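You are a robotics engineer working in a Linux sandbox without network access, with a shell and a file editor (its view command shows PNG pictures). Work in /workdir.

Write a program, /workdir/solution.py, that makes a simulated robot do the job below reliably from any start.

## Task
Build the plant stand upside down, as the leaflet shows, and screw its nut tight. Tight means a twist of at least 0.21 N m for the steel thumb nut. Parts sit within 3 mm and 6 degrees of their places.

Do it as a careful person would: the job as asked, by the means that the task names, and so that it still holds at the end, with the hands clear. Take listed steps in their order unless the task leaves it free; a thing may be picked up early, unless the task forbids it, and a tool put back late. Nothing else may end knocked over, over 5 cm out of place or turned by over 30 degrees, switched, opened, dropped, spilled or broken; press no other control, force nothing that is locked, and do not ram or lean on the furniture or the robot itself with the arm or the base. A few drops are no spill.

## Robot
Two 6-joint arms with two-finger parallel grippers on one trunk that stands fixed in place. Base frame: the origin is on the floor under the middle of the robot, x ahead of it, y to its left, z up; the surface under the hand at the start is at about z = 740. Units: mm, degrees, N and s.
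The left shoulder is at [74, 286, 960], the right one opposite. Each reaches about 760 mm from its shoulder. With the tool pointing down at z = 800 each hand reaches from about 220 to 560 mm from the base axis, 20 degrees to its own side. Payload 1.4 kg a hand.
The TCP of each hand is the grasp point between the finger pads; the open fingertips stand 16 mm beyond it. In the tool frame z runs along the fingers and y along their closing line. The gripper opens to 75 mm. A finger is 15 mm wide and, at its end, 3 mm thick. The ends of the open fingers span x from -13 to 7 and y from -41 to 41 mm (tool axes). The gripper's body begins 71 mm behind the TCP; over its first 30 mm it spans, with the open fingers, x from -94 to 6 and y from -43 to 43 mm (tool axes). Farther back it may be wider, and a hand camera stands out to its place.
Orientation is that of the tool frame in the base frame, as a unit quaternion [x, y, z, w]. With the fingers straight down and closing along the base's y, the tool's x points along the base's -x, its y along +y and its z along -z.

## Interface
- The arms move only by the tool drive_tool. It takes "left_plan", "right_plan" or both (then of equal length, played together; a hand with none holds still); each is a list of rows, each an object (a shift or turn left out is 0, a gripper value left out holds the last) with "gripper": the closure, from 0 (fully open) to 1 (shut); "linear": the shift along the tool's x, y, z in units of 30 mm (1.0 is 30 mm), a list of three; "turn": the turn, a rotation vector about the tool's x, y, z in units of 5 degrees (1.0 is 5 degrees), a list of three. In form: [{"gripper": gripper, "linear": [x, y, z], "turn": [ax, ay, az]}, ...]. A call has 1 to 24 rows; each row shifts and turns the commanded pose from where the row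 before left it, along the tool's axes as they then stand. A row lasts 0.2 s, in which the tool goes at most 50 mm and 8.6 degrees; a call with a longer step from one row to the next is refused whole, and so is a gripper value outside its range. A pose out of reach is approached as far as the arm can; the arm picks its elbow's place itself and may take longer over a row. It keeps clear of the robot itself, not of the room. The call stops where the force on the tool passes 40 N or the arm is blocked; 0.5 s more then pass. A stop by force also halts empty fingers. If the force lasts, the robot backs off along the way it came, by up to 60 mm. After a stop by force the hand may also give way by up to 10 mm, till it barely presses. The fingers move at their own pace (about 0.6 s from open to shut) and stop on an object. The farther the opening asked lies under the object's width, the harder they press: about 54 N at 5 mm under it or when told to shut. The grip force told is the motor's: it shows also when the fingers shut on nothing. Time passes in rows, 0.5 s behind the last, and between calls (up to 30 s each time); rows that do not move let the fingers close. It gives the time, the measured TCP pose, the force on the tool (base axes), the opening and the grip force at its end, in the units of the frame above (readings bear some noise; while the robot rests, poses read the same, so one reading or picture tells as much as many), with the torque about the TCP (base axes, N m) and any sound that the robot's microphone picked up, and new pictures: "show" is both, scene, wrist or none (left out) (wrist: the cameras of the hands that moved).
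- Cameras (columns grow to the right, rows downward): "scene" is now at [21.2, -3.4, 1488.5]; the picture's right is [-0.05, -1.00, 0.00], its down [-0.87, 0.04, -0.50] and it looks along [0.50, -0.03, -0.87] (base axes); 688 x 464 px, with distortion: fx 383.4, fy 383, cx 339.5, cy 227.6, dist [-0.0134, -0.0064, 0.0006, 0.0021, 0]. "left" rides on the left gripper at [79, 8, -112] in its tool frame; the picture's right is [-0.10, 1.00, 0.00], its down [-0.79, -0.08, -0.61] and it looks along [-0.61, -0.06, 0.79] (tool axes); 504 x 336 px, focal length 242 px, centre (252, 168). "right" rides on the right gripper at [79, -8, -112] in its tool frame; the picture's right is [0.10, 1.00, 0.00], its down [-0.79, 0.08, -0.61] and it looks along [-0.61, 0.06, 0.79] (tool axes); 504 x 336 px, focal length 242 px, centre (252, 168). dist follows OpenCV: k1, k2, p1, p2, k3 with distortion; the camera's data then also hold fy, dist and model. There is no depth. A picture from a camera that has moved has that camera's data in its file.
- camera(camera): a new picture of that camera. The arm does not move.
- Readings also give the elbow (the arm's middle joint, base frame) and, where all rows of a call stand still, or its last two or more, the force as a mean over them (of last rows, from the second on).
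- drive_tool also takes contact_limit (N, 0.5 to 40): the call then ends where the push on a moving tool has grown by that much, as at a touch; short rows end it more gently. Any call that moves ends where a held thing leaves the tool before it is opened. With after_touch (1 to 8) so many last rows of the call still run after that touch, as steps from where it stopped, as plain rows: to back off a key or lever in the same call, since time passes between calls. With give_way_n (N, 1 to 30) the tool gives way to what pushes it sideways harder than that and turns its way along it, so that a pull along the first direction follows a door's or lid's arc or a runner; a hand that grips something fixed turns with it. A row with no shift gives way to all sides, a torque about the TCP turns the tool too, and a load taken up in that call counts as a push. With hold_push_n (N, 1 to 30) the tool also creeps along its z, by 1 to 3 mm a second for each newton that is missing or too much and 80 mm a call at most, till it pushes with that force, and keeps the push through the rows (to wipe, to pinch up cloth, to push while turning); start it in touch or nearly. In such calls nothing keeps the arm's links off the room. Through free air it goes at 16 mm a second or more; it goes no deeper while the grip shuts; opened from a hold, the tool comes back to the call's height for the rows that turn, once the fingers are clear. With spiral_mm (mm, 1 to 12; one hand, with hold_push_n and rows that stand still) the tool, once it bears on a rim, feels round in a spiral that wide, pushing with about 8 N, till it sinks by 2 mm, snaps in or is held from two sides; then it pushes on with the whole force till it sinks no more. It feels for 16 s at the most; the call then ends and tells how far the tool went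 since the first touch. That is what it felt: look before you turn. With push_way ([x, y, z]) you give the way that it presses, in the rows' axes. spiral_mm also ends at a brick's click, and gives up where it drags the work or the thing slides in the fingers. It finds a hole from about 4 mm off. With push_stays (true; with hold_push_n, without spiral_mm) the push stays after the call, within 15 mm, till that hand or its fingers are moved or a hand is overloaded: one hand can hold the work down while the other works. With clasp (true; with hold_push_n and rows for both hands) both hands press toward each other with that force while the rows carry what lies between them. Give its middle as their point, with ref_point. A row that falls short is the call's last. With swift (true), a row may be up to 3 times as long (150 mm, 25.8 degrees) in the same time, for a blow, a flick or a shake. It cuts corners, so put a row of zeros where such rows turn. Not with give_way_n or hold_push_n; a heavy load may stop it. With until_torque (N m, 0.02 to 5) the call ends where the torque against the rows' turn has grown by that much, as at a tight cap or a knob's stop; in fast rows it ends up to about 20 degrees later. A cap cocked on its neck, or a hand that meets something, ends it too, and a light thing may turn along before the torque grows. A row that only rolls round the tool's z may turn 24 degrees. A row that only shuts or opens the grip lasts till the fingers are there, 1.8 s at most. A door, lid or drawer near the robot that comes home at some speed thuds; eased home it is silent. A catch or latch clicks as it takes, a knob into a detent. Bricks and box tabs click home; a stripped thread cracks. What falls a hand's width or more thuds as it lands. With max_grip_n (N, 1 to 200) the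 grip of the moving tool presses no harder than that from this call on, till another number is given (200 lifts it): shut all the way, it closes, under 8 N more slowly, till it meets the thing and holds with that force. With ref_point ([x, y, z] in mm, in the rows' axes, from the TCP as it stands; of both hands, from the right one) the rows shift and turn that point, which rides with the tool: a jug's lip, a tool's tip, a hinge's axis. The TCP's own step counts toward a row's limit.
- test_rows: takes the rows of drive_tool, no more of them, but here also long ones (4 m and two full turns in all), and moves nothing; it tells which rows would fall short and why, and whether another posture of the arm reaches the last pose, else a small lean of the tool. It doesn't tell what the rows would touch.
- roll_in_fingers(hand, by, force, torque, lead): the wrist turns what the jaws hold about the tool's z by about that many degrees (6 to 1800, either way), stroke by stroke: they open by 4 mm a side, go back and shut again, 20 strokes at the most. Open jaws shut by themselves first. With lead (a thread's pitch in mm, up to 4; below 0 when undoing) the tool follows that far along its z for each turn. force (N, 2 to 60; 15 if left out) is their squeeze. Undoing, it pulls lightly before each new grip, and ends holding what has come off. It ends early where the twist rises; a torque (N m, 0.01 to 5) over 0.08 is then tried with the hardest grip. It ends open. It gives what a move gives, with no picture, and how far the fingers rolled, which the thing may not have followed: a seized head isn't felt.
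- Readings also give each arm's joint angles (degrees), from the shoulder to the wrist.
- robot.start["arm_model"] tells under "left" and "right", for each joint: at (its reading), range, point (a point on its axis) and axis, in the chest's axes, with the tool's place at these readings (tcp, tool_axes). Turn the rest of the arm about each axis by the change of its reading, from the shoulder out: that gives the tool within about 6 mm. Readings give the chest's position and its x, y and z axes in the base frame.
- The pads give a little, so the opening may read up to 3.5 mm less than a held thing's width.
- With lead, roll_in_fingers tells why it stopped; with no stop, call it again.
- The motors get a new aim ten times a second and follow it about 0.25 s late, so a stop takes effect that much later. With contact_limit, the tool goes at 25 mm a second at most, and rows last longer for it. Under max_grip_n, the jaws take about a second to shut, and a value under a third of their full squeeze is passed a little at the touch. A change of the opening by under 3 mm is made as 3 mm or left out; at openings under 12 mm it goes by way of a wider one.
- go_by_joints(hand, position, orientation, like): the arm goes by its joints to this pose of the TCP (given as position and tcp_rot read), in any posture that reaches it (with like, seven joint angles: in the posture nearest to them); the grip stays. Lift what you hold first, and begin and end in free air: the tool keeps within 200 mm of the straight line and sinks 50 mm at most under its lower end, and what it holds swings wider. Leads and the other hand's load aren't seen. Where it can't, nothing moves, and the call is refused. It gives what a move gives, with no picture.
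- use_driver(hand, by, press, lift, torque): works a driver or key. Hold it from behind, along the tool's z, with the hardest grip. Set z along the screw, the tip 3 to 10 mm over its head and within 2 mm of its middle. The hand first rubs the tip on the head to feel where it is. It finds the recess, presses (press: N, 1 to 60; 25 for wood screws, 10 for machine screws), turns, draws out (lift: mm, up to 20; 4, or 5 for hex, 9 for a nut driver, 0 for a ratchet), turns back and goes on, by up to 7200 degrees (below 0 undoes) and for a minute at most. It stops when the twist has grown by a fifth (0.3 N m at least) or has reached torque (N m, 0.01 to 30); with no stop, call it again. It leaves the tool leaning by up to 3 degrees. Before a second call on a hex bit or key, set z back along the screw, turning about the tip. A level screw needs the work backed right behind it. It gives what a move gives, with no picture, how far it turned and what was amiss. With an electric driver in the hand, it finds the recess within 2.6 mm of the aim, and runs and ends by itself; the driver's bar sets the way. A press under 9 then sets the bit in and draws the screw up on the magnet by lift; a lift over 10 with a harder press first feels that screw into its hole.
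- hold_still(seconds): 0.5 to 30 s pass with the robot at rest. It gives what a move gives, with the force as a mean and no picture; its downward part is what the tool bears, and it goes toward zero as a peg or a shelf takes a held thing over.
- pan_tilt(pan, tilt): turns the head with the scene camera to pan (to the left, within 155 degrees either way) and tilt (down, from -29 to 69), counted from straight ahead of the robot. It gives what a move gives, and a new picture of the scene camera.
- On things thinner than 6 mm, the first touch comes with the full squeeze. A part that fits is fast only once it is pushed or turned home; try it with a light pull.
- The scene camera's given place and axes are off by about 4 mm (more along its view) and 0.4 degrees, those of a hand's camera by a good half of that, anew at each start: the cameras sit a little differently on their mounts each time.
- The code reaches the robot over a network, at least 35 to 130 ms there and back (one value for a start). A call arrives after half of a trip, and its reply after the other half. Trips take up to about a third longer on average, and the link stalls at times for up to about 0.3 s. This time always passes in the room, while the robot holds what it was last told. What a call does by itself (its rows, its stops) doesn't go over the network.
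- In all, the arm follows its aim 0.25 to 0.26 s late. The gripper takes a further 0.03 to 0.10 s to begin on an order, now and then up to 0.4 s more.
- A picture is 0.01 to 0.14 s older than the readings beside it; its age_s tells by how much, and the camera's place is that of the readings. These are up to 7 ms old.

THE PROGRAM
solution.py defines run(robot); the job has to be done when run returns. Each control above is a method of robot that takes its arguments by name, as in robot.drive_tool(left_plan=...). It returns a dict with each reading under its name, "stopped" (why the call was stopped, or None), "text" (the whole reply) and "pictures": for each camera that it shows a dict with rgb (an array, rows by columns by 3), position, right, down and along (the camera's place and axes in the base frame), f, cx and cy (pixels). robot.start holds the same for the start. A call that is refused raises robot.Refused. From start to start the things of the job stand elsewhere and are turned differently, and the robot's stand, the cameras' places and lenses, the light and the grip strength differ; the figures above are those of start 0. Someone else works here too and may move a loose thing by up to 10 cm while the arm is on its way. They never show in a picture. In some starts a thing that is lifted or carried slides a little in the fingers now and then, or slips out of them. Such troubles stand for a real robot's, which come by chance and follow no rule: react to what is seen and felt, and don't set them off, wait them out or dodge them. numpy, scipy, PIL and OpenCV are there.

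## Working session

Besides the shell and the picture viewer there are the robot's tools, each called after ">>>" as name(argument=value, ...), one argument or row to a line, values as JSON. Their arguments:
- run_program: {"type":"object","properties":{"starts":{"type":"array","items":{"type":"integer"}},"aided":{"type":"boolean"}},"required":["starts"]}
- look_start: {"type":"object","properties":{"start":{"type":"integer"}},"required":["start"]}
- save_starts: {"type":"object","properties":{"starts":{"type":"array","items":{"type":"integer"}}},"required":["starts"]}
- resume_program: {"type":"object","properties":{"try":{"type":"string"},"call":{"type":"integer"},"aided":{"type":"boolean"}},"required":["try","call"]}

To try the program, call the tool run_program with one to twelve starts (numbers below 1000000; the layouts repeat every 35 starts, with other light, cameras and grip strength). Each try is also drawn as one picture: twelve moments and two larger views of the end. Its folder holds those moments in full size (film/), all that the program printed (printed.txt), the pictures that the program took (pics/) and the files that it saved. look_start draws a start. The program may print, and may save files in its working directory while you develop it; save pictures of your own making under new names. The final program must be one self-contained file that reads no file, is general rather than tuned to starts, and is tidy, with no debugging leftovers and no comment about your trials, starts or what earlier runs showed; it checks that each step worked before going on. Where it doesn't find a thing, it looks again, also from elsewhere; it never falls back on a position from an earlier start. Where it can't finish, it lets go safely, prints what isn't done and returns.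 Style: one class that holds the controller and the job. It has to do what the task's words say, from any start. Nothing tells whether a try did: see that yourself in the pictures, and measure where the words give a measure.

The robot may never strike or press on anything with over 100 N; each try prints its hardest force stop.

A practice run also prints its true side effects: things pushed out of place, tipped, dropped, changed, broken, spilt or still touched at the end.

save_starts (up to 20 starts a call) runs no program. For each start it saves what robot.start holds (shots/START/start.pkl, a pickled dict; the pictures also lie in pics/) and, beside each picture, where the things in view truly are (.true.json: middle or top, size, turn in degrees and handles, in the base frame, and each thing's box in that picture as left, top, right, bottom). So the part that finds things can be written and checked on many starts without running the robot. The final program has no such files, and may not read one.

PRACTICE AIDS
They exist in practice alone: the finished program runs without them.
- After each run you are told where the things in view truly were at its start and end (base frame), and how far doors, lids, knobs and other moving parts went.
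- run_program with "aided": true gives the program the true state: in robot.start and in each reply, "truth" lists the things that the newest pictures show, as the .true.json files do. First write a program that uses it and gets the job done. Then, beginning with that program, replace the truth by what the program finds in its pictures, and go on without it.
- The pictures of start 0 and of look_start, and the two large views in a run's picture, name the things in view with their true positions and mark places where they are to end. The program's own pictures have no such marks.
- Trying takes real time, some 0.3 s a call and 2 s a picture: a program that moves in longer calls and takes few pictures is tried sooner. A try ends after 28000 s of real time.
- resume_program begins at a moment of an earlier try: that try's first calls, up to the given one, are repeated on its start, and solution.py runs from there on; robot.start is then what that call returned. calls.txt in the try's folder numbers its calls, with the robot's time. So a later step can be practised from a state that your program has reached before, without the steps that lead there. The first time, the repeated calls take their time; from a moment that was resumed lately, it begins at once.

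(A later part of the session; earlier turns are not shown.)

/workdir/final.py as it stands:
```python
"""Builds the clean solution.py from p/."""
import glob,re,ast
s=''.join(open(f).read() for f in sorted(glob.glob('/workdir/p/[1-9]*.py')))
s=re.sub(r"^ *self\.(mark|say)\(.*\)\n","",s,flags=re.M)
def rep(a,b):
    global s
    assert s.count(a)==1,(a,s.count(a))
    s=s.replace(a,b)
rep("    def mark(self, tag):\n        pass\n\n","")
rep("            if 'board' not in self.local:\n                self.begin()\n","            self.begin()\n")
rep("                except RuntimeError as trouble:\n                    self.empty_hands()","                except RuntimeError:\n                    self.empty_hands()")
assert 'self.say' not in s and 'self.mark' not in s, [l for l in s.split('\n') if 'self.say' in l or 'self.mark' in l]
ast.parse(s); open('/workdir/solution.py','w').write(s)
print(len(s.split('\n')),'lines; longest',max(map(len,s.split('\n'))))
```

```bash
cd /workdir && cp clean_050.py solution.py; grep -v "   at " runs/057_start366/log.txt | cut -c1-150 | grep -v " look " | head -50; sed -n 1,4p runs/057_start366/log.txt | cut -c1-220
```

```text
   [48] drive_tool: stops so far: 1, the hardest at 40 N
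[49 95s] find top True [403.1  52.8 752.6] yaw 67 tilt 0 top:0.64/289/0
   [51] drive_tool: stops so far: 1, the hardest at 40 N
[52 98s] find cleat True [278.7 303.4 752.8] yaw 88 tilt 0 cleat:0.97/262/0
   [53] drive_tool: stops so far: 1, the hardest at 40 N
[54 102s] find cleat True [278.8 302.5 751.9] yaw 88 tilt 0 cleat:0.92/246/0
[54 102s] locate cleat True
[54 102s] take cleat left lean 30 [-5.   0.  21.4]
   [55] drive_tool: stops so far: 1, the hardest at 40 N
   [57] drive_tool: stops so far: 1, the hardest at 40 N
   [59] drive_tool: stops so far: 1, the hardest at 40 N
   [60] drive_tool: stops so far: 1, the hardest at 40 N
   [61] drive_tool: stops so far: 1, the hardest at 40 N
   [62] drive_tool: stops so far: 1, the hardest at 40 N
   [63] drive_tool: stops so far: 1, the hardest at 40 N
   [64] drive_tool: stops so far: 1, the hardest at 40 N
[64 116s]  took True gap 43.3 [ 0.2 -0.   0.4  0.   0.1  0. ]
   [65] drive_tool: stops so far: 1, the hardest at 40 N
[66 118s] MARK cleat_held
   [67] drive_tool: stops so far: 1, the hardest at 40 N
   [68] drive_tool: stops so far: 1, the hardest at 40 N
   [70] drive_tool: stops so far: 1, the hardest at 40 N
   [71] drive_tool: stops so far: 1, the hardest at 40 N
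   [72] drive_tool: stops so far: 1, the hardest at 40 N
[73 136s] MARK cleat_gate
   [75] drive_tool: stops so far: 1, the hardest at 40 N
   [78] drive_tool: stops so far: 1, the hardest at 40 N
[78 140s] enter cleat True
   [79] drive_tool: stops so far: 1, the hardest at 40 N
   [80] drive_tool: stops so far: 1, the hardest at 40 N
   [81] drive_tool: stops so far: 1, the hardest at 40 N
   [82] drive_tool: stops so far: 1, the hardest at 40 N
   [84] drive_tool: stops so far: 1, the hardest at 40 N
[86 147s] cleat seated at [ 0.4 -0.5  0.2] False
[86 147s] MARK cleat_done
   [87] drive_tool: stops so far: 1, the hardest at 40 N
   [88] drive_tool: stops so far: 1, the hardest at 40 N
   [89] drive_tool: stops so far: 1, the hardest at 40 N
[90 156s] find pillar True [446.4 351.9 752.8] yaw -3 tilt 0 pillar:0.84/398/0
[90 156s] locate pillar True
[90 156s] take pillar left lean 35 [ -4.8   0.  102.6]
   [91] drive_tool: stops so far: 1, the hardest at 40 N
   [93] drive_tool: stops so far: 1, the hardest at 40 N
   [95] drive_tool: stops so far: 1, the hardest at 40 N
   [96] drive_tool: stops so far: 1, the hardest at 40 N
   [97] drive_tool: stops so far: 1, the hardest at 40 N
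[97 168s]  took True gap 47.4 [ 0.9 -0.   0.7 -0.   0.1  0. ]
   [98] drive_tool: stops so far: 1, the hardest at 40 N
[99 170s] MARK pillar_held
   [100] drive_tool: stops so far: 1, the hardest at 40 N
   [48] drive_tool: stops so far: 1, the hardest at 40 N
[49 95s] look left doubt 0.8 board:0.82/50/0 rack:0.81/147/1 top:0.12/401/1 WIDE-top:0.13/400/3 leg1:0.67/35/0 leg2:0.70/36/0 leg3:0.70/19/0 plate:0.81/81/1 MISSED top
[49 95s] find top True [403.1  52.8 752.6] yaw 67 tilt 0 top:0.64/289/0
[50 95s] look scene  board:0.67/130/0 rack:0.80/317/0 top:0.67/173/1 cleat:0.73/90/0 leg1:0.65/75/0 leg2:0.67/77/0 leg3:0.57/76/0 leg4:0.62/74/0 plate:0.90/62/0 
```

```bash
cd /workdir && python final.py && python chk.py && cp solution.py clean_058.py && rm -rf p_058 && cp -r p p_058 && md5sum solution.py
```

```text
2603 lines; longest 120
unused def __init__
['StandBuilder']
eda9597ac7243105b8c310c21f2ea4f7  solution.py
```

>>> run_program(
  starts=[338,339,340,341,342,343,344,345,346,347,348,349],
)

```text
start 338: the program ran to its end; ended at 886 s after 667 calls; force stops 0; side effects: none; picture: runs/058_start338/film.png
truly, at the start (base frame, mm): round stand top middle [530.0, -76.0, 839.0], turned -91.0 degrees; maple cleat middle [371.0, 20.0, 761.0], turned -58.0 degrees; turned pillar middle [452.0, 351.0, 803.0], turned 30.0 degrees; curved walnut leg middle [510.0, -245.0, 810.0], turned -1.0 degrees; curved walnut leg middle [509.0, -301.0, 810.0], turned -1.0 degrees; curved walnut leg middle [508.0, -357.0, 810.0], turned -1.0 degrees; curved walnut leg middle [507.0, -413.0, 810.0], turned -1.0 degrees; brass leg plate middle [625.0, 75.0, 758.0], turned -116.0 degrees; steel thumb nut middle [375.0, 204.0, 760.0], turned -162.0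 degrees; leg holder middle [483.0, -329.0, 768.0], turned -91.0 degrees; plant stand board middle [490.0, -75.0, 746.0], turned -91.0 degrees; pillar holder middle [576.0, 213.0, 763.0], turned -91.0 degrees
truly, at the end (base frame, mm): round stand top middle [403.0, -63.0, 839.0], turned 54.0 degrees; maple cleat middle [403.0, -63.0, 777.0], turned 54.0 degrees; turned pillar middle [403.0, -63.0, 833.0], turned 52.0 degrees; curved walnut leg middle [352.0, -23.0, 904.0], turned 142.0 degrees; curved walnut leg middle [363.0, -113.0, 904.0], turned -128.0 degrees; curved walnut leg middle [443.0, -12.0, 904.0], turned 52.0 degrees; curved walnut leg middle [454.0, -103.0, 904.0], turned -38.0 degrees; brass leg plate middle [403.0, -63.0, 903.0], turned -154.0 degrees; steel thumb nut middle [403.0, -63.0, 917.0], turned 13.0 degrees; leg holder middle [483.0, -329.0, 768.0], turned -91.0 degrees
The stand is built, and its nut took a twist of 0.43 N m.

start 339: the program ran to its end; ended at 1092 s after 796 calls; force stops 0; side effects: none; picture: runs/058_start339/film.png
truly, at the start (base frame, mm): round stand top middle [425.0, 30.0, 839.0], turned -90.0 degrees; maple cleat middle [288.0, 194.0, 761.0], turned -166.0 degrees; turned pillar middle [320.0, 374.0, 815.0], turned 139.0 degrees; curved walnut leg middle [409.0, -140.0, 810.0], turned 0.0 degrees; curved walnut leg middle [409.0, -196.0, 810.0], turned 0.0 degrees; curved walnut leg middle [409.0, -252.0, 810.0], turned 0.0 degrees; curved walnut leg middle [409.0, -308.0, 810.0], turned 0.0 degrees; brass leg plate middle [512.0, 189.0, 758.0], turned -123.0 degrees; steel thumb nut middle [439.0, 409.0, 760.0], turned 3.0 degrees; leg holder middle [384.0, -224.0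, 768.0], turned -90.0 degrees; plant stand board middle [385.0, 30.0, 746.0], turned -90.0 degrees; pillar holder middle [465.0, 320.0, 763.0], turned -90.0 degrees
truly, at the end (base frame, mm): round stand top middle [356.0, -7.0, 839.0], turned 101.0 degrees; maple cleat middle [357.0, -6.0, 777.0], turned 101.0 degrees; turned pillar middle [357.0, -6.0, 833.0], turned -82.0 degrees; curved walnut leg middle [366.0, -70.0, 904.0], turned -82.0 degrees; curved walnut leg middle [293.0, -16.0, 904.0], turned -172.0 degrees; curved walnut leg middle [421.0, 3.0, 904.0], turned 8.0 degrees; curved walnut leg middle [347.0, 57.0, 904.0], turned 98.0 degrees; brass leg plate middle [357.0, -7.0, 903.0], turned -179.0 degrees; steel thumb nut middle [356.0, -7.0, 917.0], turned 110.0 degrees; pillar holder middle [465.0, 320.0, 763.0], turned -90.0 degrees; leg holder middle [384.0, -224.0, 768.0], turned -90.0 degrees
The stand is built, and its nut took a twist of 0.44 N m.

start 340: the program ran to its end; ended at 910 s after 718 calls; force stops 0; side effects: none; picture: runs/058_start340/film.png
truly, at the start (base frame, mm): round stand top middle [527.0, 7.0, 839.0], turned -88.0 degrees; maple cleat middle [368.0, -28.0, 761.0], turned 91.0 degrees; turned pillar middle [476.0, 234.0, 815.0], turned -76.0 degrees; curved walnut leg middle [516.0, -163.0, 810.0], turned 2.0 degrees; curved walnut leg middle [518.0, -219.0, 810.0], turned 2.0 degrees; curved walnut leg middle [520.0, -275.0, 810.0], turned 2.0 degrees; curved walnut leg middle [522.0, -331.0, 810.0], turned 2.0 degrees; brass leg plate middle [613.0, 176.0, 758.0], turned 114.0 degrees; steel thumb nut middle [404.0, 362.0, 760.0], turned 78.0 degrees; plant stand board middle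 [487.0, 6.0, 746.0], turned -88.0 degrees; pillar holder middle [557.0, 299.0, 763.0], turned -88.0 degrees; leg holder middle [494.0, -248.0, 768.0], turned -88.0 degrees
truly, at the end (base frame, mm): round stand top middle [373.0, -19.0, 839.0], turned 16.0 degrees; maple cleat middle [374.0, -19.0, 777.0], turned -164.0 degrees; turned pillar middle [374.0, -19.0, 833.0], turned 14.0 degrees; curved walnut leg middle [311.0, -34.0, 904.0], turned -166.0 degrees; curved walnut leg middle [358.0, 44.0, 904.0], turned 104.0 degrees; curved walnut leg middle [436.0, -3.0, 904.0], turned 14.0 degrees; curved walnut leg middle [389.0, -82.0, 904.0], turned -76.0 degrees; brass leg plate middle [373.0, -18.0, 903.0], turned 33.0 degrees; steel thumb nut middle [373.0, -19.0, 917.0], turned -59.0 degrees; leg holder middle [494.0, -248.0, 768.0], turned -88.0 degrees
The stand is built, and its nut took a twist of 0.36 N m.

start 341: the program ran to its end; ended at 908 s after 621 calls; force stops 0; side effects: none; picture: runs/058_start341/film.png
truly, at the start (base frame, mm): round stand top middle [352.0, 45.0, 839.0], turned 172.0 degrees; maple cleat middle [334.0, 254.0, 761.0], turned -37.0 degrees; turned pillar middle [479.0, 309.0, 815.0], turned -126.0 degrees; curved walnut leg middle [484.0, -126.0, 810.0], turned -1.0 degrees; curved walnut leg middle [484.0, -182.0, 810.0], turned -1.0 degrees; curved walnut leg middle [483.0, -238.0, 810.0], turned -1.0 degrees; curved walnut leg middle [482.0, -294.0, 810.0], turned -1.0 degrees; brass leg plate middle [588.0, 202.0, 758.0], turned 170.0 degrees; plant stand board middle [462.0, 44.0, 746.0], turned -91.0 degrees; pillar holder middle [545.0, 334.0, 763.0], turned -91.0 degrees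; leg holder middle [458.0, -209.0, 768.0], turned -91.0 degrees
truly, at the end (base frame, mm): round stand top middle [361.0, 37.0, 839.0], turned -27.0 degrees; maple cleat middle [361.0, 37.0, 777.0], turned -27.0 degrees; turned pillar middle [361.0, 37.0, 833.0], turned -118.0 degrees; curved walnut leg middle [304.0, 68.0, 904.0], turned 152.0 degrees; curved walnut leg middle [330.0, -20.0, 904.0], turned -118.0 degrees; curved walnut leg middle [392.0, 94.0, 904.0], turned 62.0 degrees; curved walnut leg middle [418.0, 6.0, 904.0], turned -28.0 degrees; brass leg plate middle [361.0, 37.0, 903.0], turned 145.0 degrees; steel thumb nut middle [361.0, 37.0, 917.0], turned -134.0 degrees; leg holder middle [458.0, -209.0, 768.0], turned -91.0 degrees; pillar holder middle [545.0, 334.0, 763.0], turned -91.0 degrees
The plate has slipped out of the fingers.
The plate has slipped out of the fingers.
The stand is built, and its nut took a twist of 0.35 N m.

start 342: the program ran to its end; ended at 903 s after 619 calls; force stops 0; side effects: none; picture: runs/058_start342/film.png
truly, at the start (base frame, mm): round stand top middle [303.0, -48.0, 839.0], turned -83.0 degrees; maple cleat middle [327.0, 193.0, 761.0], turned -89.0 degrees; turned pillar middle [278.0, 436.0, 763.0], turned -64.0 degrees; curved walnut leg middle [418.0, -196.0, 810.0], turned 1.0 degrees; curved walnut leg middle [418.0, -252.0, 810.0], turned 1.0 degrees; curved walnut leg middle [419.0, -308.0, 810.0], turned 1.0 degrees; curved walnut leg middle [420.0, -364.0, 810.0], turned 1.0 degrees; brass leg plate middle [512.0, -50.0, 758.0], turned -159.0 degrees; steel thumb nut middle [258.0, 291.0, 760.0], turned 129.0 degrees; leg holder middle [394.0, -280.0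, 768.0], turned -89.0 degrees; plant stand board middle [391.0, -26.0, 746.0], turned -89.0 degrees; pillar holder middle [466.0, 265.0, 763.0], turned -89.0 degrees; plant stand leaflet middle [693.0, -49.0, 873.0], turned -89.0 degrees
truly, at the end (base frame, mm): round stand top middle [308.0, -42.0, 839.0], turned -141.0 degrees; maple cleat middle [308.0, -42.0, 777.0], turned -141.0 degrees; turned pillar middle [308.0, -42.0, 833.0], turned 127.0 degrees; curved walnut leg middle [346.0, -94.0, 904.0], turned -53.0 degrees; curved walnut leg middle [359.0, -3.0, 904.0], turned 37.0 degrees; curved walnut leg middle [256.0, -81.0, 904.0], turned -143.0 degrees; curved walnut leg middle [269.0, 10.0, 904.0], turned 127.0 degrees; brass leg plate middle [308.0, -42.0, 903.0], turned -168.0 degrees; steel thumb nut middle [308.0, -42.0, 917.0], turned -107.0 degrees; leg holder middle [394.0, -280.0, 768.0], turned -89.0 degrees; pillar holder middle [466.0, 265.0, 763.0], turned -89.0 degrees
The stand is built, and its nut took a twist of 0.41 N m.

start 343: the program ran to its end; ended at 1035 s after 656 calls; force stops 0; side effects: none; picture: runs/058_start343/film.png
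truly, at the start (base frame, mm): round stand top middle [351.0, -43.0, 839.0], turned 68.0 degrees; maple cleat middle [353.0, 166.0, 761.0], turned -174.0 degrees; turned pillar middle [447.0, 260.0, 815.0], turned 89.0 degrees; curved walnut leg middle [459.0, -213.0, 810.0], turned 0.0 degrees; curved walnut leg middle [459.0, -269.0, 810.0], turned 0.0 degrees; curved walnut leg middle [459.0, -325.0, 810.0], turned 0.0 degrees; curved walnut leg middle [459.0, -381.0, 810.0], turned 0.0 degrees; brass leg plate middle [512.0, 12.0, 758.0], turned -175.0 degrees; steel thumb nut middle [363.0, 271.0, 760.0], turned -123.0 degrees; leg holder middle [434.0, -297.0, 768.0], turned -90.0 degrees; plant stand board middle [436.0, -43.0, 746.0], turned -90.0 degrees; pillar holder middle [518.0, 246.0, 763.0], turned -90.0 degrees
truly, at the end (base frame, mm): round stand top middle [361.0, 5.0, 839.0], turned -129.0 degrees; maple cleat middle [361.0, 5.0, 777.0], turned 51.0 degrees; turned pillar middle [361.0, 5.0, 833.0], turned -131.0 degrees; curved walnut leg middle [318.0, -44.0, 904.0], turned -131.0 degrees; curved walnut leg middle [312.0, 48.0, 904.0], turned 139.0 degrees; curved walnut leg middle [403.0, 54.0, 904.0], turned 49.0 degrees; curved walnut leg middle [409.0, -38.0, 904.0], turned -41.0 degrees; brass leg plate middle [361.0, 6.0, 903.0], turned 102.0 degrees; steel thumb nut middle [361.0, 5.0, 917.0], turned -18.0 degrees; leg holder middle [434.0, -297.0, 768.0], turned -90.0 degrees; pillar holder middle [518.0, 246.0, 763.0], turned -90.0 degrees
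The stand is built, and its nut took a twist of 0.34 N m.

start 344: the program ran to its end; ended at 989 s after 680 calls; force stops 0; side effects: none; picture: runs/058_start344/film.png
truly, at the start (base frame, mm): round stand top middle [349.0, 92.0, 839.0], turned 94.0 degrees; maple cleat middle [393.0, 286.0, 761.0], turned 113.0 degrees; turned pillar middle [471.0, 478.0, 769.0], turned -169.0 degrees; curved walnut leg middle [442.0, -100.0, 810.0], turned -2.0 degrees; curved walnut leg middle [440.0, -156.0, 810.0], turned -2.0 degrees; curved walnut leg middle [438.0, -212.0, 810.0], turned -2.0 degrees; curved walnut leg middle [436.0, -268.0, 810.0], turned -2.0 degrees; brass leg plate middle [542.0, 131.0, 758.0], turned 14.0 degrees; steel thumb nut middle [310.0, 435.0, 760.0], turned -61.0 degrees; pillar holder middle [516.0, 357.0, 763.0], turned -92.0 degrees; leg holder middle [414.0, -183.0, 768.0], turned -92.0 degrees; plant stand board middle [425.0, 71.0, 746.0], turned -92.0 degrees
truly, at the end (base frame, mm): round stand top middle [334.0, 39.0, 839.0], turned -54.0 degrees; maple cleat middle [335.0, 39.0, 777.0], turned -55.0 degrees; turned pillar middle [335.0, 39.0, 833.0], turned -147.0 degrees; curved walnut leg middle [281.0, 4.0, 904.0], turned -147.0 degrees; curved walnut leg middle [299.0, 93.0, 904.0], turned 123.0 degrees; curved walnut leg middle [389.0, 75.0, 904.0], turned 33.0 degrees; curved walnut leg middle [370.0, -15.0, 904.0], turned -57.0 degrees; brass leg plate middle [334.0, 40.0, 903.0], turned -36.0 degrees; steel thumb nut middle [334.0, 39.0, 917.0], turned 163.0 degrees; pillar holder middle [516.0, 357.0, 763.0], turned -92.0 degrees; leg holder middle [414.0, -183.0, 768.0], turned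 -92.0 degrees
The stand is built, and its nut took a twist of 0.38 N m.

start 345: the program ran to its end; ended at 872 s after 618 calls; force stops 0; side effects: none; picture: runs/058_start345/film.png
truly, at the start (base frame, mm): round stand top middle [426.0, -68.0, 839.0], turned -83.0 degrees; maple cleat middle [294.0, -88.0, 761.0], turned -87.0 degrees; turned pillar middle [285.0, 135.0, 815.0], turned 71.0 degrees; curved walnut leg middle [417.0, -265.0, 810.0], turned 3.0 degrees; curved walnut leg middle [420.0, -321.0, 810.0], turned 3.0 degrees; curved walnut leg middle [422.0, -377.0, 810.0], turned 3.0 degrees; curved walnut leg middle [425.0, -433.0, 810.0], turned 3.0 degrees; brass leg plate middle [448.0, 77.0, 758.0], turned -87.0 degrees; steel thumb nut middle [289.0, 242.0, 760.0], turned -53.0 degrees; plant stand board middle [386.0, -96.0, 746.0], turned -87.0 degrees; leg holder middle [396.0, -350.0, 768.0], turned -87.0 degrees; pillar holder middle [453.0, 197.0, 763.0], turned -87.0 degrees
truly, at the end (base frame, mm): round stand top middle [319.0, -19.0, 839.0], turned -154.0 degrees; maple cleat middle [319.0, -19.0, 777.0], turned 26.0 degrees; turned pillar middle [319.0, -19.0, 833.0], turned -65.0 degrees; curved walnut leg middle [346.0, -78.0, 904.0], turned -65.0 degrees; curved walnut leg middle [378.0, 8.0, 904.0], turned 25.0 degrees; curved walnut leg middle [260.0, -46.0, 904.0], turned -155.0 degrees; curved walnut leg middle [292.0, 40.0, 904.0], turned 115.0 degrees; brass leg plate middle [319.0, -19.0, 903.0], turned 18.0 degrees; steel thumb nut middle [319.0, -19.0, 917.0], turned -106.0 degrees; leg holder middle [396.0, -350.0, 768.0], turned -87.0 degrees; pillar holder middle [453.0,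 197.0, 763.0], turned -88.0 degrees
The stand is built, and its nut took a twist of 0.35 N m.

start 346: the program ran to its end; ended at 891 s after 621 calls; force stops 0; side effects: none; picture: runs/058_start346/film.png
truly, at the start (base frame, mm): round stand top middle [475.0, -20.0, 839.0], turned -90.0 degrees; maple cleat middle [333.0, 189.0, 761.0], turned -149.0 degrees; turned pillar middle [579.0, 243.0, 815.0], turned -3.0 degrees; curved walnut leg middle [459.0, -190.0, 810.0], turned 0.0 degrees; curved walnut leg middle [459.0, -246.0, 810.0], turned 0.0 degrees; curved walnut leg middle [459.0, -302.0, 810.0], turned 0.0 degrees; curved walnut leg middle [459.0, -358.0, 810.0], turned 0.0 degrees; brass leg plate middle [555.0, 129.0, 758.0], turned -40.0 degrees; steel thumb nut middle [432.0, 401.0, 748.0], turned 151.0 degrees; leg holder middle [434.0, -274.0, 768.0], turned -90.0 degrees; plant stand board middle [435.0, -20.0, 746.0], turned -90.0 degrees; pillar holder middle [515.0, 270.0, 763.0], turned -90.0 degrees
truly, at the end (base frame, mm): round stand top middle [347.0, -33.0, 839.0], turned 116.0 degrees; maple cleat middle [347.0, -32.0, 777.0], turned -64.0 degrees; turned pillar middle [347.0, -32.0, 833.0], turned -155.0 degrees; curved walnut leg middle [374.0, -91.0, 904.0], turned -65.0 degrees; curved walnut leg middle [288.0, -59.0, 904.0], turned -155.0 degrees; curved walnut leg middle [406.0, -6.0, 904.0], turned 25.0 degrees; curved walnut leg middle [320.0, 26.0, 904.0], turned 115.0 degrees; brass leg plate middle [346.0, -32.0, 903.0], turned -73.0 degrees; steel thumb nut middle [347.0, -33.0, 917.0], turned -101.0 degrees; leg holder middle [434.0, -273.0, 768.0], turned -90.0 degrees; pillar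 holder middle [515.0, 270.0, 763.0], turned -90.0 degrees
The stand is built, and its nut took a twist of 0.40 N m.

start 347: the program ran to its end; ended at 871 s after 632 calls; force stops 0; side effects: none; picture: runs/058_start347/film.png
truly, at the start (base frame, mm): round stand top middle [272.0, -401.0, 839.0], turned -136.0 degrees; maple cleat middle [204.0, -226.0, 761.0], turned -41.0 degrees; turned pillar middle [434.0, -11.0, 815.0], turned 86.0 degrees; curved walnut leg middle [98.0, -545.0, 810.0], turned -46.0 degrees; curved walnut leg middle [57.0, -584.0, 810.0], turned -46.0 degrees; curved walnut leg middle [17.0, -623.0, 810.0], turned -46.0 degrees; brass leg plate middle [446.0, -320.0, 758.0], turned -25.0 degrees; steel thumb nut middle [507.0, -96.0, 760.0], turned -68.0 degrees; plant stand board middle [245.0, -372.0, 746.0], turned -136.0 degrees; plant stand leaflet middle [474.0, -568.0, 873.0], turned -134.0 degrees; leg holder middle [60.0, -546.0, 768.0], turned -136.0 degrees; pillar holder middle [510.0, -230.0, 763.0], turned -136.0 degrees
truly, at the end (base frame, mm): round stand top middle [363.0, -129.0, 839.0], turned -167.0 degrees; maple cleat middle [362.0, -129.0, 777.0], turned 12.0 degrees; turned pillar middle [362.0, -129.0, 833.0], turned 12.0 degrees; curved walnut leg middle [375.0, -192.0, 904.0], turned -78.0 degrees; curved walnut leg middle [425.0, -116.0, 904.0], turned 12.0 degrees; curved walnut leg middle [299.0, -142.0, 904.0], turned -168.0 degrees; curved walnut leg middle [349.0, -65.0, 904.0], turned 102.0 degrees; brass leg plate middle [362.0, -129.0, 903.0], turned 165.0 degrees; steel thumb nut middle [363.0, -129.0, 917.0], turned 7.0 degrees; leg holder middle [60.0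, -546.0, 768.0], turned -136.0 degrees; plant stand board middle [245.0, -372.0, 746.0], turned -136.0 degrees; plant stand leaflet middle [474.0, -568.0, 873.0], turned -134.0 degrees
The stand is built, and its nut took a twist of 0.40 N m.

start 348: the program ran to its end; ended at 938 s after 636 calls; force stops 0; side effects: none; picture: runs/058_start348/film.png
truly, at the start (base frame, mm): round stand top middle [525.0, 30.0, 839.0], turned -90.0 degrees; maple cleat middle [370.0, 181.0, 761.0], turned -78.0 degrees; turned pillar middle [371.0, 398.0, 815.0], turned -111.0 degrees; curved walnut leg middle [509.0, -140.0, 810.0], turned 0.0 degrees; curved walnut leg middle [509.0, -196.0, 810.0], turned 0.0 degrees; curved walnut leg middle [509.0, -252.0, 810.0], turned 0.0 degrees; curved walnut leg middle [509.0, -308.0, 810.0], turned 0.0 degrees; brass leg plate middle [608.0, 200.0, 758.0], turned -142.0 degrees; steel thumb nut middle [359.0, 310.0, 760.0], turned -38.0 degrees; plant stand board middle [485.0, 30.0, 746.0], turned -90.0 degrees; leg holder middle [484.0, -224.0, 768.0], turned -90.0 degrees; pillar holder middle [565.0, 320.0, 763.0], turned -90.0 degrees
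truly, at the end (base frame, mm): round stand top middle [395.0, 10.0, 839.0], turned 77.0 degrees; maple cleat middle [395.0, 10.0, 777.0], turned 77.0 degrees; turned pillar middle [395.0, 10.0, 833.0], turned -14.0 degrees; curved walnut leg middle [380.0, -52.0, 904.0], turned -104.0 degrees; curved walnut leg middle [333.0, 26.0, 904.0], turned 166.0 degrees; curved walnut leg middle [458.0, -5.0, 904.0], turned -14.0 degrees; curved walnut leg middle [411.0, 73.0, 904.0], turned 76.0 degrees; brass leg plate middle [395.0, 10.0, 903.0], turned 113.0 degrees; steel thumb nut middle [395.0, 10.0, 917.0], turned 85.0 degrees; leg holder middle [484.0, -224.0, 768.0], turned -90.0 degrees
The stand is built, and its nut took a twist of 0.36 N m.

start 349: the program ran to its end; ended at 960 s after 664 calls; force stops 0; side effects: none; picture: runs/058_start349/film.png
truly, at the start (base frame, mm): round stand top middle [525.0, 30.0, 839.0], turned -90.0 degrees; maple cleat middle [478.0, 237.0, 761.0], turned 83.0 degrees; turned pillar middle [498.0, 380.0, 815.0], turned -101.0 degrees; curved walnut leg middle [509.0, -140.0, 810.0], turned 0.0 degrees; curved walnut leg middle [509.0, -196.0, 810.0], turned 0.0 degrees; curved walnut leg middle [509.0, -252.0, 810.0], turned 0.0 degrees; curved walnut leg middle [509.0, -308.0, 810.0], turned 0.0 degrees; brass leg plate middle [635.0, 172.0, 758.0], turned -8.0 degrees; steel thumb nut middle [364.0, 315.0, 760.0], turned -10.0 degrees; leg holder middle [484.0, -224.0, 768.0], turned -90.0 degrees; plant stand board middle [485.0, 30.0, 746.0], turned -90.0 degrees; pillar holder middle [565.0, 320.0, 763.0], turned -90.0 degrees
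truly, at the end (base frame, mm): round stand top middle [378.0, -10.0, 839.0], turned 118.0 degrees; maple cleat middle [379.0, -10.0, 777.0], turned 118.0 degrees; turned pillar middle [379.0, -10.0, 833.0], turned 117.0 degrees; curved walnut leg middle [408.0, -68.0, 904.0], turned -63.0 degrees; curved walnut leg middle [321.0, -39.0, 904.0], turned -153.0 degrees; curved walnut leg middle [436.0, 19.0, 904.0], turned 27.0 degrees; curved walnut leg middle [349.0, 48.0, 904.0], turned 117.0 degrees; brass leg plate middle [379.0, -10.0, 903.0], turned -64.0 degrees; steel thumb nut middle [378.0, -10.0, 917.0], turned -79.0 degrees; leg holder middle [484.0, -224.0, 768.0], turned -90.0 degrees; pillar holder middle [565.0, 320.0, 763.0], turned -90.0 degrees
The stand is built, and its nut took a twist of 0.34 N m.
```

```bash
cd /workdir && md5sum solution.py clean_058.py runs/058_start349/solution.py && ls runs | tail -2
```

```text
eda9597ac7243105b8c310c21f2ea4f7  solution.py
eda9597ac7243105b8c310c21f2ea4f7  clean_058.py
eda9597ac7243105b8c310c21f2ea4f7  runs/058_start349/solution.py
058_start348
058_start349
```

>>> run_program(
  starts=[350,351,352,353,354,355,356,357,358,359,360,361],
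)

```text
start 350: the program ran to its end; ended at 890 s after 611 calls; force stops 0; side effects: none; picture: runs/059_start350/film.png
truly, at the start (base frame, mm): round stand top middle [475.0, -70.0, 839.0], turned -90.0 degrees; maple cleat middle [290.0, -24.0, 761.0], turned -125.0 degrees; turned pillar middle [392.0, 184.0, 815.0], turned 80.0 degrees; curved walnut leg middle [459.0, -240.0, 810.0], turned 0.0 degrees; curved walnut leg middle [459.0, -296.0, 810.0], turned 0.0 degrees; curved walnut leg middle [459.0, -352.0, 810.0], turned 0.0 degrees; curved walnut leg middle [459.0, -408.0, 810.0], turned 0.0 degrees; brass leg plate middle [538.0, 86.0, 758.0], turned -5.0 degrees; steel thumb nut middle [360.0, 305.0, 760.0], turned -73.0 degrees; leg holder middle [434.0, -324.0, 768.0], turned -90.0 degrees; plant stand board middle [435.0, -70.0, 746.0], turned -90.0 degrees; pillar holder middle [515.0, 220.0, 763.0], turned -90.0 degrees; plant stand leaflet middle [723.0, 12.0, 873.0], turned -90.0 degrees
truly, at the end (base frame, mm): round stand top middle [371.0, -8.0, 839.0], turned 18.0 degrees; maple cleat middle [371.0, -8.0, 777.0], turned 18.0 degrees; turned pillar middle [371.0, -9.0, 833.0], turned -164.0 degrees; curved walnut leg middle [353.0, 53.0, 904.0], turned 106.0 degrees; curved walnut leg middle [309.0, -27.0, 904.0], turned -164.0 degrees; curved walnut leg middle [433.0, 10.0, 904.0], turned 16.0 degrees; curved walnut leg middle [389.0, -71.0, 904.0], turned -74.0 degrees; brass leg plate middle [371.0, -8.0, 903.0], turned -64.0 degrees; steel thumb nut middle [371.0, -8.0, 917.0], turned 77.0 degrees; leg holder middle [434.0, -324.0, 768.0], turned -90.0 degrees; pillar holder middle [515.0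, 220.0, 763.0], turned -90.0 degrees
The stand is built, and its nut took a twist of 0.38 N m.

start 351: the program ran to its end; ended at 967 s after 762 calls; force stops 0; side effects: none; picture: runs/059_start351/film.png
truly, at the start (base frame, mm): round stand top middle [527.0, -132.0, 839.0], turned -89.0 degrees; maple cleat middle [362.0, -39.0, 761.0], turned -89.0 degrees; turned pillar middle [495.0, 291.0, 803.0], turned 13.0 degrees; curved walnut leg middle [514.0, -302.0, 810.0], turned 1.0 degrees; curved walnut leg middle [515.0, -358.0, 810.0], turned 1.0 degrees; curved walnut leg middle [515.0, -414.0, 810.0], turned 1.0 degrees; curved walnut leg middle [516.0, -470.0, 810.0], turned 1.0 degrees; brass leg plate middle [588.0, 37.0, 758.0], turned -110.0 degrees; steel thumb nut middle [467.0, 123.0, 760.0], turned -59.0 degrees; leg holder middle [490.0, -387.0, 768.0], turned -89.0 degrees; pillar holder middle [563.0, 158.0, 763.0], turned -89.0 degrees
truly, at the end (base frame, mm): round stand top middle [402.0, -104.0, 839.0], turned 74.0 degrees; maple cleat middle [402.0, -104.0, 777.0], turned 74.0 degrees; turned pillar middle [402.0, -104.0, 833.0], turned 162.0 degrees; curved walnut leg middle [382.0, -165.0, 904.0], turned -108.0 degrees; curved walnut leg middle [341.0, -83.0, 904.0], turned 162.0 degrees; curved walnut leg middle [463.0, -124.0, 904.0], turned -18.0 degrees; curved walnut leg middle [422.0, -42.0, 904.0], turned 72.0 degrees; brass leg plate middle [403.0, -104.0, 903.0], turned -142.0 degrees; steel thumb nut middle [402.0, -104.0, 917.0], turned -87.0 degrees; leg holder middle [490.0, -387.0, 768.0], turned -89.0 degrees
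The stand is built, and its nut took a twist of 0.35 N m.

start 352: the program ran to its end; ended at 951 s after 638 calls; force stops 0; side effects: none; picture: runs/059_start352/film.png
truly, at the start (base frame, mm): round stand top middle [408.0, 170.0, 839.0], turned 179.0 degrees; maple cleat middle [322.0, 342.0, 761.0], turned 107.0 degrees; turned pillar middle [523.0, 404.0, 815.0], turned -71.0 degrees; curved walnut leg middle [502.0, -141.0, 810.0], turned 0.0 degrees; curved walnut leg middle [502.0, -197.0, 810.0], turned 0.0 degrees; curved walnut leg middle [502.0, -253.0, 810.0], turned 0.0 degrees; curved walnut leg middle [502.0, -309.0, 810.0], turned 0.0 degrees; brass leg plate middle [549.0, 199.0, 758.0], turned -90.0 degrees; steel thumb nut middle [423.0, 411.0, 760.0], turned -17.0 degrees; plant stand board middle [478.0, 29.0, 746.0], turned -90.0 degrees; pillar holder middle [559.0, 319.0, 763.0], turned -90.0 degrees; leg holder middle [477.0, -225.0, 768.0], turned -90.0 degrees
truly, at the end (base frame, mm): round stand top middle [371.0, -10.0, 839.0], turned -45.0 degrees; maple cleat middle [371.0, -10.0, 777.0], turned -46.0 degrees; turned pillar middle [371.0, -10.0, 833.0], turned -48.0 degrees; curved walnut leg middle [327.0, 38.0, 904.0], turned 132.0 degrees; curved walnut leg middle [323.0, -53.0, 904.0], turned -138.0 degrees; curved walnut leg middle [418.0, 33.0, 904.0], turned 42.0 degrees; curved walnut leg middle [414.0, -58.0, 904.0], turned -48.0 degrees; brass leg plate middle [371.0, -10.0, 903.0], turned -130.0 degrees; steel thumb nut middle [371.0, -10.0, 917.0], turned -167.0 degrees; leg holder middle [477.0, -225.0, 768.0], turned -90.0 degrees; pillar holder middle [559.0, 319.0, 763.0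], turned -90.0 degrees
The stand is built, and its nut took a twist of 0.35 N m.

start 353: the program ran to its end; ended at 1012 s after 670 calls; force stops 0; side effects: none; picture: runs/059_start353/film.png
truly, at the start (base frame, mm): round stand top middle [308.0, -13.0, 839.0], turned 109.0 degrees; maple cleat middle [234.0, 193.0, 761.0], turned 6.0 degrees; turned pillar middle [424.0, 371.0, 815.0], turned 72.0 degrees; curved walnut leg middle [417.0, -175.0, 810.0], turned 3.0 degrees; curved walnut leg middle [421.0, -231.0, 810.0], turned 3.0 degrees; curved walnut leg middle [424.0, -287.0, 810.0], turned 3.0 degrees; curved walnut leg middle [427.0, -343.0, 810.0], turned 3.0 degrees; brass leg plate middle [521.0, 17.0, 758.0], turned 66.0 degrees; steel thumb nut middle [269.0, 338.0, 760.0], turned -119.0 degrees; plant stand board middle [383.0, -7.0, 746.0], turned -87.0 degrees; pillar holder middle [446.0, 287.0, 763.0], turned -87.0 degrees; leg holder middle [397.0, -261.0, 768.0], turned -87.0 degrees; plant stand leaflet middle [695.0, -27.0, 873.0], turned -89.0 degrees
truly, at the end (base frame, mm): round stand top middle [314.0, -15.0, 839.0], turned -84.0 degrees; maple cleat middle [314.0, -15.0, 777.0], turned -84.0 degrees; turned pillar middle [314.0, -15.0, 833.0], turned -86.0 degrees; curved walnut leg middle [249.0, -20.0, 904.0], turned -176.0 degrees; curved walnut leg middle [319.0, -80.0, 904.0], turned -86.0 degrees; curved walnut leg middle [378.0, -10.0, 904.0], turned 4.0 degrees; curved walnut leg middle [309.0, 49.0, 904.0], turned 94.0 degrees; brass leg plate middle [313.0, -15.0, 903.0], turned -20.0 degrees; steel thumb nut middle [314.0, -15.0, 917.0], turned 135.0 degrees; leg holder middle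 [397.0, -261.0, 768.0], turned -87.0 degrees; pillar holder middle [446.0, 287.0, 763.0], turned -87.0 degrees
The stand is built, and its nut took a twist of 0.38 N m.

start 354: the program ran to its end; ended at 940 s after 641 calls; force stops 0; side effects: none; picture: runs/059_start354/film.png
truly, at the start (base frame, mm): round stand top middle [425.0, 80.0, 839.0], turned -90.0 degrees; maple cleat middle [264.0, 267.0, 761.0], turned -180.0 degrees; turned pillar middle [347.0, 347.0, 775.0], turned 10.0 degrees; curved walnut leg middle [409.0, -90.0, 810.0], turned 0.0 degrees; curved walnut leg middle [409.0, -146.0, 810.0], turned 0.0 degrees; curved walnut leg middle [409.0, -202.0, 810.0], turned 0.0 degrees; curved walnut leg middle [409.0, -258.0, 810.0], turned 0.0 degrees; brass leg plate middle [533.0, 266.0, 758.0], turned -85.0 degrees; steel thumb nut middle [397.0, 496.0, 748.0], turned -96.0 degrees; plant stand board middle [385.0, 80.0, 746.0], turned -90.0 degrees; pillar holder middle [465.0, 370.0, 763.0], turned -90.0 degrees; leg holder middle [384.0, -174.0, 768.0], turned -90.0 degrees; plant stand leaflet middle [685.0, 55.0, 873.0], turned -89.0 degrees
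truly, at the end (base frame, mm): round stand top middle [281.0, 43.0, 839.0], turned 83.0 degrees; maple cleat middle [281.0, 44.0, 777.0], turned 83.0 degrees; turned pillar middle [281.0, 44.0, 833.0], turned -99.0 degrees; curved walnut leg middle [271.0, -20.0, 904.0], turned -99.0 degrees; curved walnut leg middle [218.0, 54.0, 904.0], turned 171.0 degrees; curved walnut leg middle [345.0, 34.0, 904.0], turned -9.0 degrees; curved walnut leg middle [292.0, 108.0, 904.0], turned 81.0 degrees; brass leg plate middle [281.0, 44.0, 903.0], turned -176.0 degrees; steel thumb nut middle [281.0, 43.0, 917.0], turned 169.0 degrees; pillar holder middle [465.0, 370.0, 763.0], turned -90.0 degrees; leg holder middle [384.0, -174.0, 768.0], turned -90.0 degrees
The nut has slipped out of the fingers.
The stand is built, and its nut took a twist of 0.43 N m.

start 355: the program ran to its end; ended at 1032 s after 694 calls; force stops 0; side effects: none; picture: runs/059_start355/film.png
truly, at the start (base frame, mm): round stand top middle [525.0, 80.0, 839.0], turned -90.0 degrees; maple cleat middle [399.0, 293.0, 761.0], turned 29.0 degrees; turned pillar middle [598.0, 449.0, 815.0], turned 134.0 degrees; curved walnut leg middle [509.0, -90.0, 810.0], turned 0.0 degrees; curved walnut leg middle [509.0, -146.0, 810.0], turned 0.0 degrees; curved walnut leg middle [509.0, -202.0, 810.0], turned 0.0 degrees; curved walnut leg middle [509.0, -258.0, 810.0], turned 0.0 degrees; brass leg plate middle [605.0, 246.0, 758.0], turned -56.0 degrees; steel thumb nut middle [510.0, 496.0, 748.0], turned -80.0 degrees; plant stand board middle [485.0, 80.0, 746.0], turned -90.0 degrees; pillar holder middle [565.0, 370.0, 763.0], turned -90.0 degrees; leg holder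 middle [484.0, -174.0, 768.0], turned -90.0 degrees
truly, at the end (base frame, mm): round stand top middle [385.0, 35.0, 839.0], turned 76.0 degrees; maple cleat middle [386.0, 35.0, 777.0], turned 76.0 degrees; turned pillar middle [386.0, 35.0, 833.0], turned -106.0 degrees; curved walnut leg middle [368.0, -27.0, 904.0], turned -106.0 degrees; curved walnut leg middle [324.0, 53.0, 904.0], turned 164.0 degrees; curved walnut leg middle [448.0, 17.0, 904.0], turned -16.0 degrees; curved walnut leg middle [404.0, 97.0, 904.0], turned 74.0 degrees; brass leg plate middle [385.0, 35.0, 903.0], turned -160.0 degrees; steel thumb nut middle [385.0, 35.0, 917.0], turned 60.0 degrees; pillar holder middle [565.0, 370.0, 763.0], turned -90.0 degrees; leg holder middle [484.0, -173.0, 768.0], turned -90.0 degrees
The top has slipped out of the fingers.
The stand is built, and its nut took a twist of 0.40 N m.

start 356: the program ran to its end; ended at 918 s after 606 calls; force stops 0; side effects: none; picture: runs/059_start356/film.png
truly, at the start (base frame, mm): round stand top middle [428.0, 40.0, 839.0], turned -90.0 degrees; maple cleat middle [289.0, 215.0, 761.0], turned -114.0 degrees; turned pillar middle [457.0, 552.0, 763.0], turned 60.0 degrees; curved walnut leg middle [411.0, -130.0, 810.0], turned 0.0 degrees; curved walnut leg middle [410.0, -186.0, 810.0], turned 0.0 degrees; curved walnut leg middle [410.0, -242.0, 810.0], turned 0.0 degrees; curved walnut leg middle [409.0, -298.0, 810.0], turned 0.0 degrees; brass leg plate middle [498.0, 219.0, 758.0], turned 63.0 degrees; steel thumb nut middle [264.0, 382.0, 760.0], turned -124.0 degrees; pillar holder middle [470.0, 330.0, 763.0], turned -90.0 degrees; plant stand board middle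 [388.0, 41.0, 746.0], turned -90.0 degrees; leg holder middle [385.0, -213.0, 768.0], turned -90.0 degrees; plant stand leaflet middle [689.0, 116.0, 873.0], turned -89.0 degrees
truly, at the end (base frame, mm): round stand top middle [316.0, 45.0, 839.0], turned 97.0 degrees; maple cleat middle [316.0, 45.0, 777.0], turned 97.0 degrees; turned pillar middle [316.0, 45.0, 833.0], turned 97.0 degrees; curved walnut leg middle [252.0, 37.0, 904.0], turned -173.0 degrees; curved walnut leg middle [324.0, -19.0, 904.0], turned -83.0 degrees; curved walnut leg middle [380.0, 53.0, 904.0], turned 7.0 degrees; curved walnut leg middle [308.0, 109.0, 904.0], turned 97.0 degrees; brass leg plate middle [315.0, 45.0, 903.0], turned 13.0 degrees; steel thumb nut middle [316.0, 45.0, 917.0], turned -49.0 degrees; pillar holder middle [470.0, 330.0, 763.0], turned -90.0 degrees; leg holder middle [385.0, -213.0, 768.0], turned -91.0 degrees
The nut has slipped out of the fingers.
The stand is built, and its nut took a twist of 0.36 N m.

start 357: the program ran to its end; ended at 882 s after 652 calls; force stops 0; side effects: none; picture: runs/059_start357/film.png
truly, at the start (base frame, mm): round stand top middle [529.0, -16.0, 839.0], turned -89.0 degrees; maple cleat middle [353.0, 108.0, 761.0], turned -96.0 degrees; turned pillar middle [376.0, 335.0, 815.0], turned 36.0 degrees; curved walnut leg middle [517.0, -186.0, 810.0], turned 1.0 degrees; curved walnut leg middle [518.0, -242.0, 810.0], turned 1.0 degrees; curved walnut leg middle [519.0, -298.0, 810.0], turned 1.0 degrees; curved walnut leg middle [520.0, -354.0, 810.0], turned 1.0 degrees; brass leg plate middle [537.0, 134.0, 758.0], turned -21.0 degrees; steel thumb nut middle [355.0, 242.0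, 760.0], turned 82.0 degrees; plant stand board middle [489.0, -16.0, 746.0], turned -89.0 degrees; pillar holder middle [564.0, 275.0, 763.0], turned -89.0 degrees; leg holder middle [493.0, -270.0, 768.0], turned -89.0 degrees
truly, at the end (base frame, mm): round stand top middle [384.0, -39.0, 839.0], turned 113.0 degrees; maple cleat middle [385.0, -39.0, 777.0], turned 113.0 degrees; turned pillar middle [385.0, -39.0, 833.0], turned -159.0 degrees; curved walnut leg middle [408.0, -99.0, 904.0], turned -69.0 degrees; curved walnut leg middle [324.0, -62.0, 904.0], turned -159.0 degrees; curved walnut leg middle [445.0, -16.0, 904.0], turned 21.0 degrees; curved walnut leg middle [362.0, 22.0, 904.0], turned 111.0 degrees; brass leg plate middle [385.0, -38.0, 903.0], turned -72.0 degrees; steel thumb nut middle [384.0, -39.0, 917.0], turned -116.0 degrees; leg holder middle [493.0, -270.0, 768.0], turned -89.0 degrees
The stand is built, and its nut took a twist of 0.35 N m.

start 358: the program ran to its end; ended at 1009 s after 718 calls; force stops 0; side effects: none; picture: runs/059_start358/film.png
truly, at the start (base frame, mm): round stand top middle [475.0, -20.0, 839.0], turned -90.0 degrees; maple cleat middle [331.0, 53.0, 761.0], turned -68.0 degrees; turned pillar middle [444.0, 390.0, 769.0], turned 45.0 degrees; curved walnut leg middle [459.0, -190.0, 810.0], turned 0.0 degrees; curved walnut leg middle [459.0, -246.0, 810.0], turned 0.0 degrees; curved walnut leg middle [459.0, -302.0, 810.0], turned 0.0 degrees; curved walnut leg middle [459.0, -358.0, 810.0], turned 0.0 degrees; brass leg plate middle [541.0, 133.0, 758.0], turned 80.0 degrees; steel thumb nut middle [553.0, 357.0, 760.0], turned 43.0 degrees; leg holder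 middle [434.0, -274.0, 768.0], turned -90.0 degrees; plant stand board middle [435.0, -20.0, 746.0], turned -90.0 degrees; pillar holder middle [515.0, 270.0, 763.0], turned -90.0 degrees; plant stand leaflet middle [721.0, -101.0, 873.0], turned -93.0 degrees
truly, at the end (base frame, mm): round stand top middle [355.0, -7.0, 839.0], turned 123.0 degrees; maple cleat middle [355.0, -7.0, 777.0], turned 122.0 degrees; turned pillar middle [355.0, -7.0, 833.0], turned 30.0 degrees; curved walnut leg middle [388.0, -62.0, 904.0], turned -60.0 degrees; curved walnut leg middle [299.0, -39.0, 904.0], turned -150.0 degrees; curved walnut leg middle [411.0, 26.0, 904.0], turned 30.0 degrees; curved walnut leg middle [323.0, 49.0, 904.0], turned 120.0 degrees; brass leg plate middle [355.0, -7.0, 903.0], turned 29.0 degrees; steel thumb nut middle [355.0, -7.0, 917.0], turned -98.0 degrees; leg holder middle [434.0, -274.0, 768.0], turned -90.0 degrees; pillar holder middle [515.0, 270.0, 763.0], turned -90.0 degrees
The stand is built, and its nut took a twist of 0.47 N m.

start 359: the program ran to its end; ended at 969 s after 642 calls; force stops 0; side effects: none; picture: runs/059_start359/film.png
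truly, at the start (base frame, mm): round stand top middle [530.0, 42.0, 839.0], turned -89.0 degrees; maple cleat middle [370.0, 214.0, 761.0], turned -163.0 degrees; curved walnut leg middle [517.0, -128.0, 810.0], turned 1.0 degrees; curved walnut leg middle [517.0, -184.0, 810.0], turned 1.0 degrees; curved walnut leg middle [518.0, -240.0, 810.0], turned 1.0 degrees; curved walnut leg middle [519.0, -296.0, 810.0], turned 1.0 degrees; brass leg plate middle [618.0, 181.0, 758.0], turned -13.0 degrees; steel thumb nut middle [396.0, 284.0, 760.0], turned -103.0 degrees; plant stand board middle [490.0, 42.0, 746.0], turned -89.0 degrees; leg holder middle [493.0, -212.0, 768.0], turned -89.0 degrees; pillar holder middle [565.0, 333.0, 763.0], turned -89.0 degrees
truly, at the end (base frame, mm): round stand top middle [386.0, 4.0, 839.0], turned 71.0 degrees; maple cleat middle [386.0, 4.0, 777.0], turned 70.0 degrees; turned pillar middle [387.0, 4.0, 833.0], turned 69.0 degrees; curved walnut leg middle [364.0, -57.0, 904.0], turned -111.0 degrees; curved walnut leg middle [326.0, 27.0, 904.0], turned 159.0 degrees; curved walnut leg middle [409.0, 64.0, 904.0], turned 69.0 degrees; curved walnut leg middle [447.0, -19.0, 904.0], turned -21.0 degrees; brass leg plate middle [386.0, 4.0, 903.0], turned -80.0 degrees; steel thumb nut middle [386.0, 4.0, 917.0], turned 52.0 degrees; leg holder middle [493.0, -213.0, 768.0], turned -89.0 degrees; pillar holder middle [565.0, 333.0, 763.0], turned -89.0 degrees
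The stand is built, and its nut took a twist of 0.35 N m.

start 360: the program ran to its end; ended at 952 s after 691 calls; force stops 0; side effects: none; picture: runs/059_start360/film.png
truly, at the start (base frame, mm): round stand top middle [527.0, 0.0, 839.0], turned -92.0 degrees; maple cleat middle [386.0, 100.0, 761.0], turned -74.0 degrees; turned pillar middle [385.0, 288.0, 815.0], turned 26.0 degrees; curved walnut leg middle [506.0, -169.0, 810.0], turned -2.0 degrees; curved walnut leg middle [505.0, -225.0, 810.0], turned -2.0 degrees; curved walnut leg middle [503.0, -281.0, 810.0], turned -2.0 degrees; curved walnut leg middle [502.0, -337.0, 810.0], turned -2.0 degrees; brass leg plate middle [597.0, 143.0, 758.0], turned -11.0 degrees; steel thumb nut middle [485.0, 353.0, 760.0], turned -138.0 degrees; leg holder middle [479.0, -253.0, 768.0], turned -92.0 degrees; plant stand board middle [487.0, 1.0, 746.0], turned -92.0 degrees; pillar holder middle [574.0, 289.0, 763.0], turned -92.0 degrees
truly, at the end (base frame, mm): round stand top middle [393.0, -19.0, 839.0], turned -139.0 degrees; maple cleat middle [393.0, -20.0, 777.0], turned -139.0 degrees; turned pillar middle [393.0, -20.0, 833.0], turned -52.0 degrees; curved walnut leg middle [443.0, 21.0, 904.0], turned 38.0 degrees; curved walnut leg middle [433.0, -70.0, 904.0], turned -52.0 degrees; curved walnut leg middle [342.0, -60.0, 904.0], turned -142.0 degrees; curved walnut leg middle [353.0, 31.0, 904.0], turned 128.0 degrees; brass leg plate middle [393.0, -20.0, 903.0], turned -44.0 degrees; steel thumb nut middle [393.0, -19.0, 917.0], turned 27.0 degrees; leg holder middle [479.0, -253.0, 768.0], turned -92.0 degrees
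The stand is built, and its nut took a twist of 0.34 N m.

start 361: the program ran to its end; ended at 886 s after 734 calls; force stops 0; side effects: none; picture: runs/059_start361/film.png
truly, at the start (base frame, mm): round stand top middle [478.0, -74.0, 839.0], turned -89.0 degrees; maple cleat middle [300.0, 53.0, 761.0], turned 83.0 degrees; turned pillar middle [403.0, 374.0, 764.0], turned -179.0 degrees; curved walnut leg middle [465.0, -244.0, 810.0], turned 1.0 degrees; curved walnut leg middle [466.0, -300.0, 810.0], turned 1.0 degrees; curved walnut leg middle [467.0, -356.0, 810.0], turned 1.0 degrees; curved walnut leg middle [468.0, -412.0, 810.0], turned 1.0 degrees; brass leg plate middle [484.0, 114.0, 758.0], turned 43.0 degrees; steel thumb nut middle [428.0, 252.0, 760.0], turned 60.0 degrees; plant stand board middle [438.0, -75.0, 746.0], turned -89.0 degrees; leg holder middle [442.0, -329.0, 768.0], turned -89.0 degrees; pillar holder middle [513.0, 217.0, 763.0], turned -89.0 degrees
truly, at the end (base frame, mm): round stand top middle [350.0, -70.0, 839.0], turned 26.0 degrees; maple cleat middle [350.0, -70.0, 777.0], turned -154.0 degrees; turned pillar middle [350.0, -70.0, 833.0], turned -156.0 degrees; curved walnut leg middle [324.0, -11.0, 904.0], turned 114.0 degrees; curved walnut leg middle [291.0, -97.0, 904.0], turned -156.0 degrees; curved walnut leg middle [409.0, -44.0, 904.0], turned 24.0 degrees; curved walnut leg middle [377.0, -129.0, 904.0], turned -66.0 degrees; brass leg plate middle [350.0, -69.0, 903.0], turned -9.0 degrees; steel thumb nut middle [350.0, -70.0, 917.0], turned -132.0 degrees; leg holder middle [442.0, -329.0, 768.0], turned -89.0 degrees; pillar holder middle [513.0, 217.0, 763.0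], turned -89.0 degrees
The stand is built, and its nut took a twist of 0.42 N m.
```

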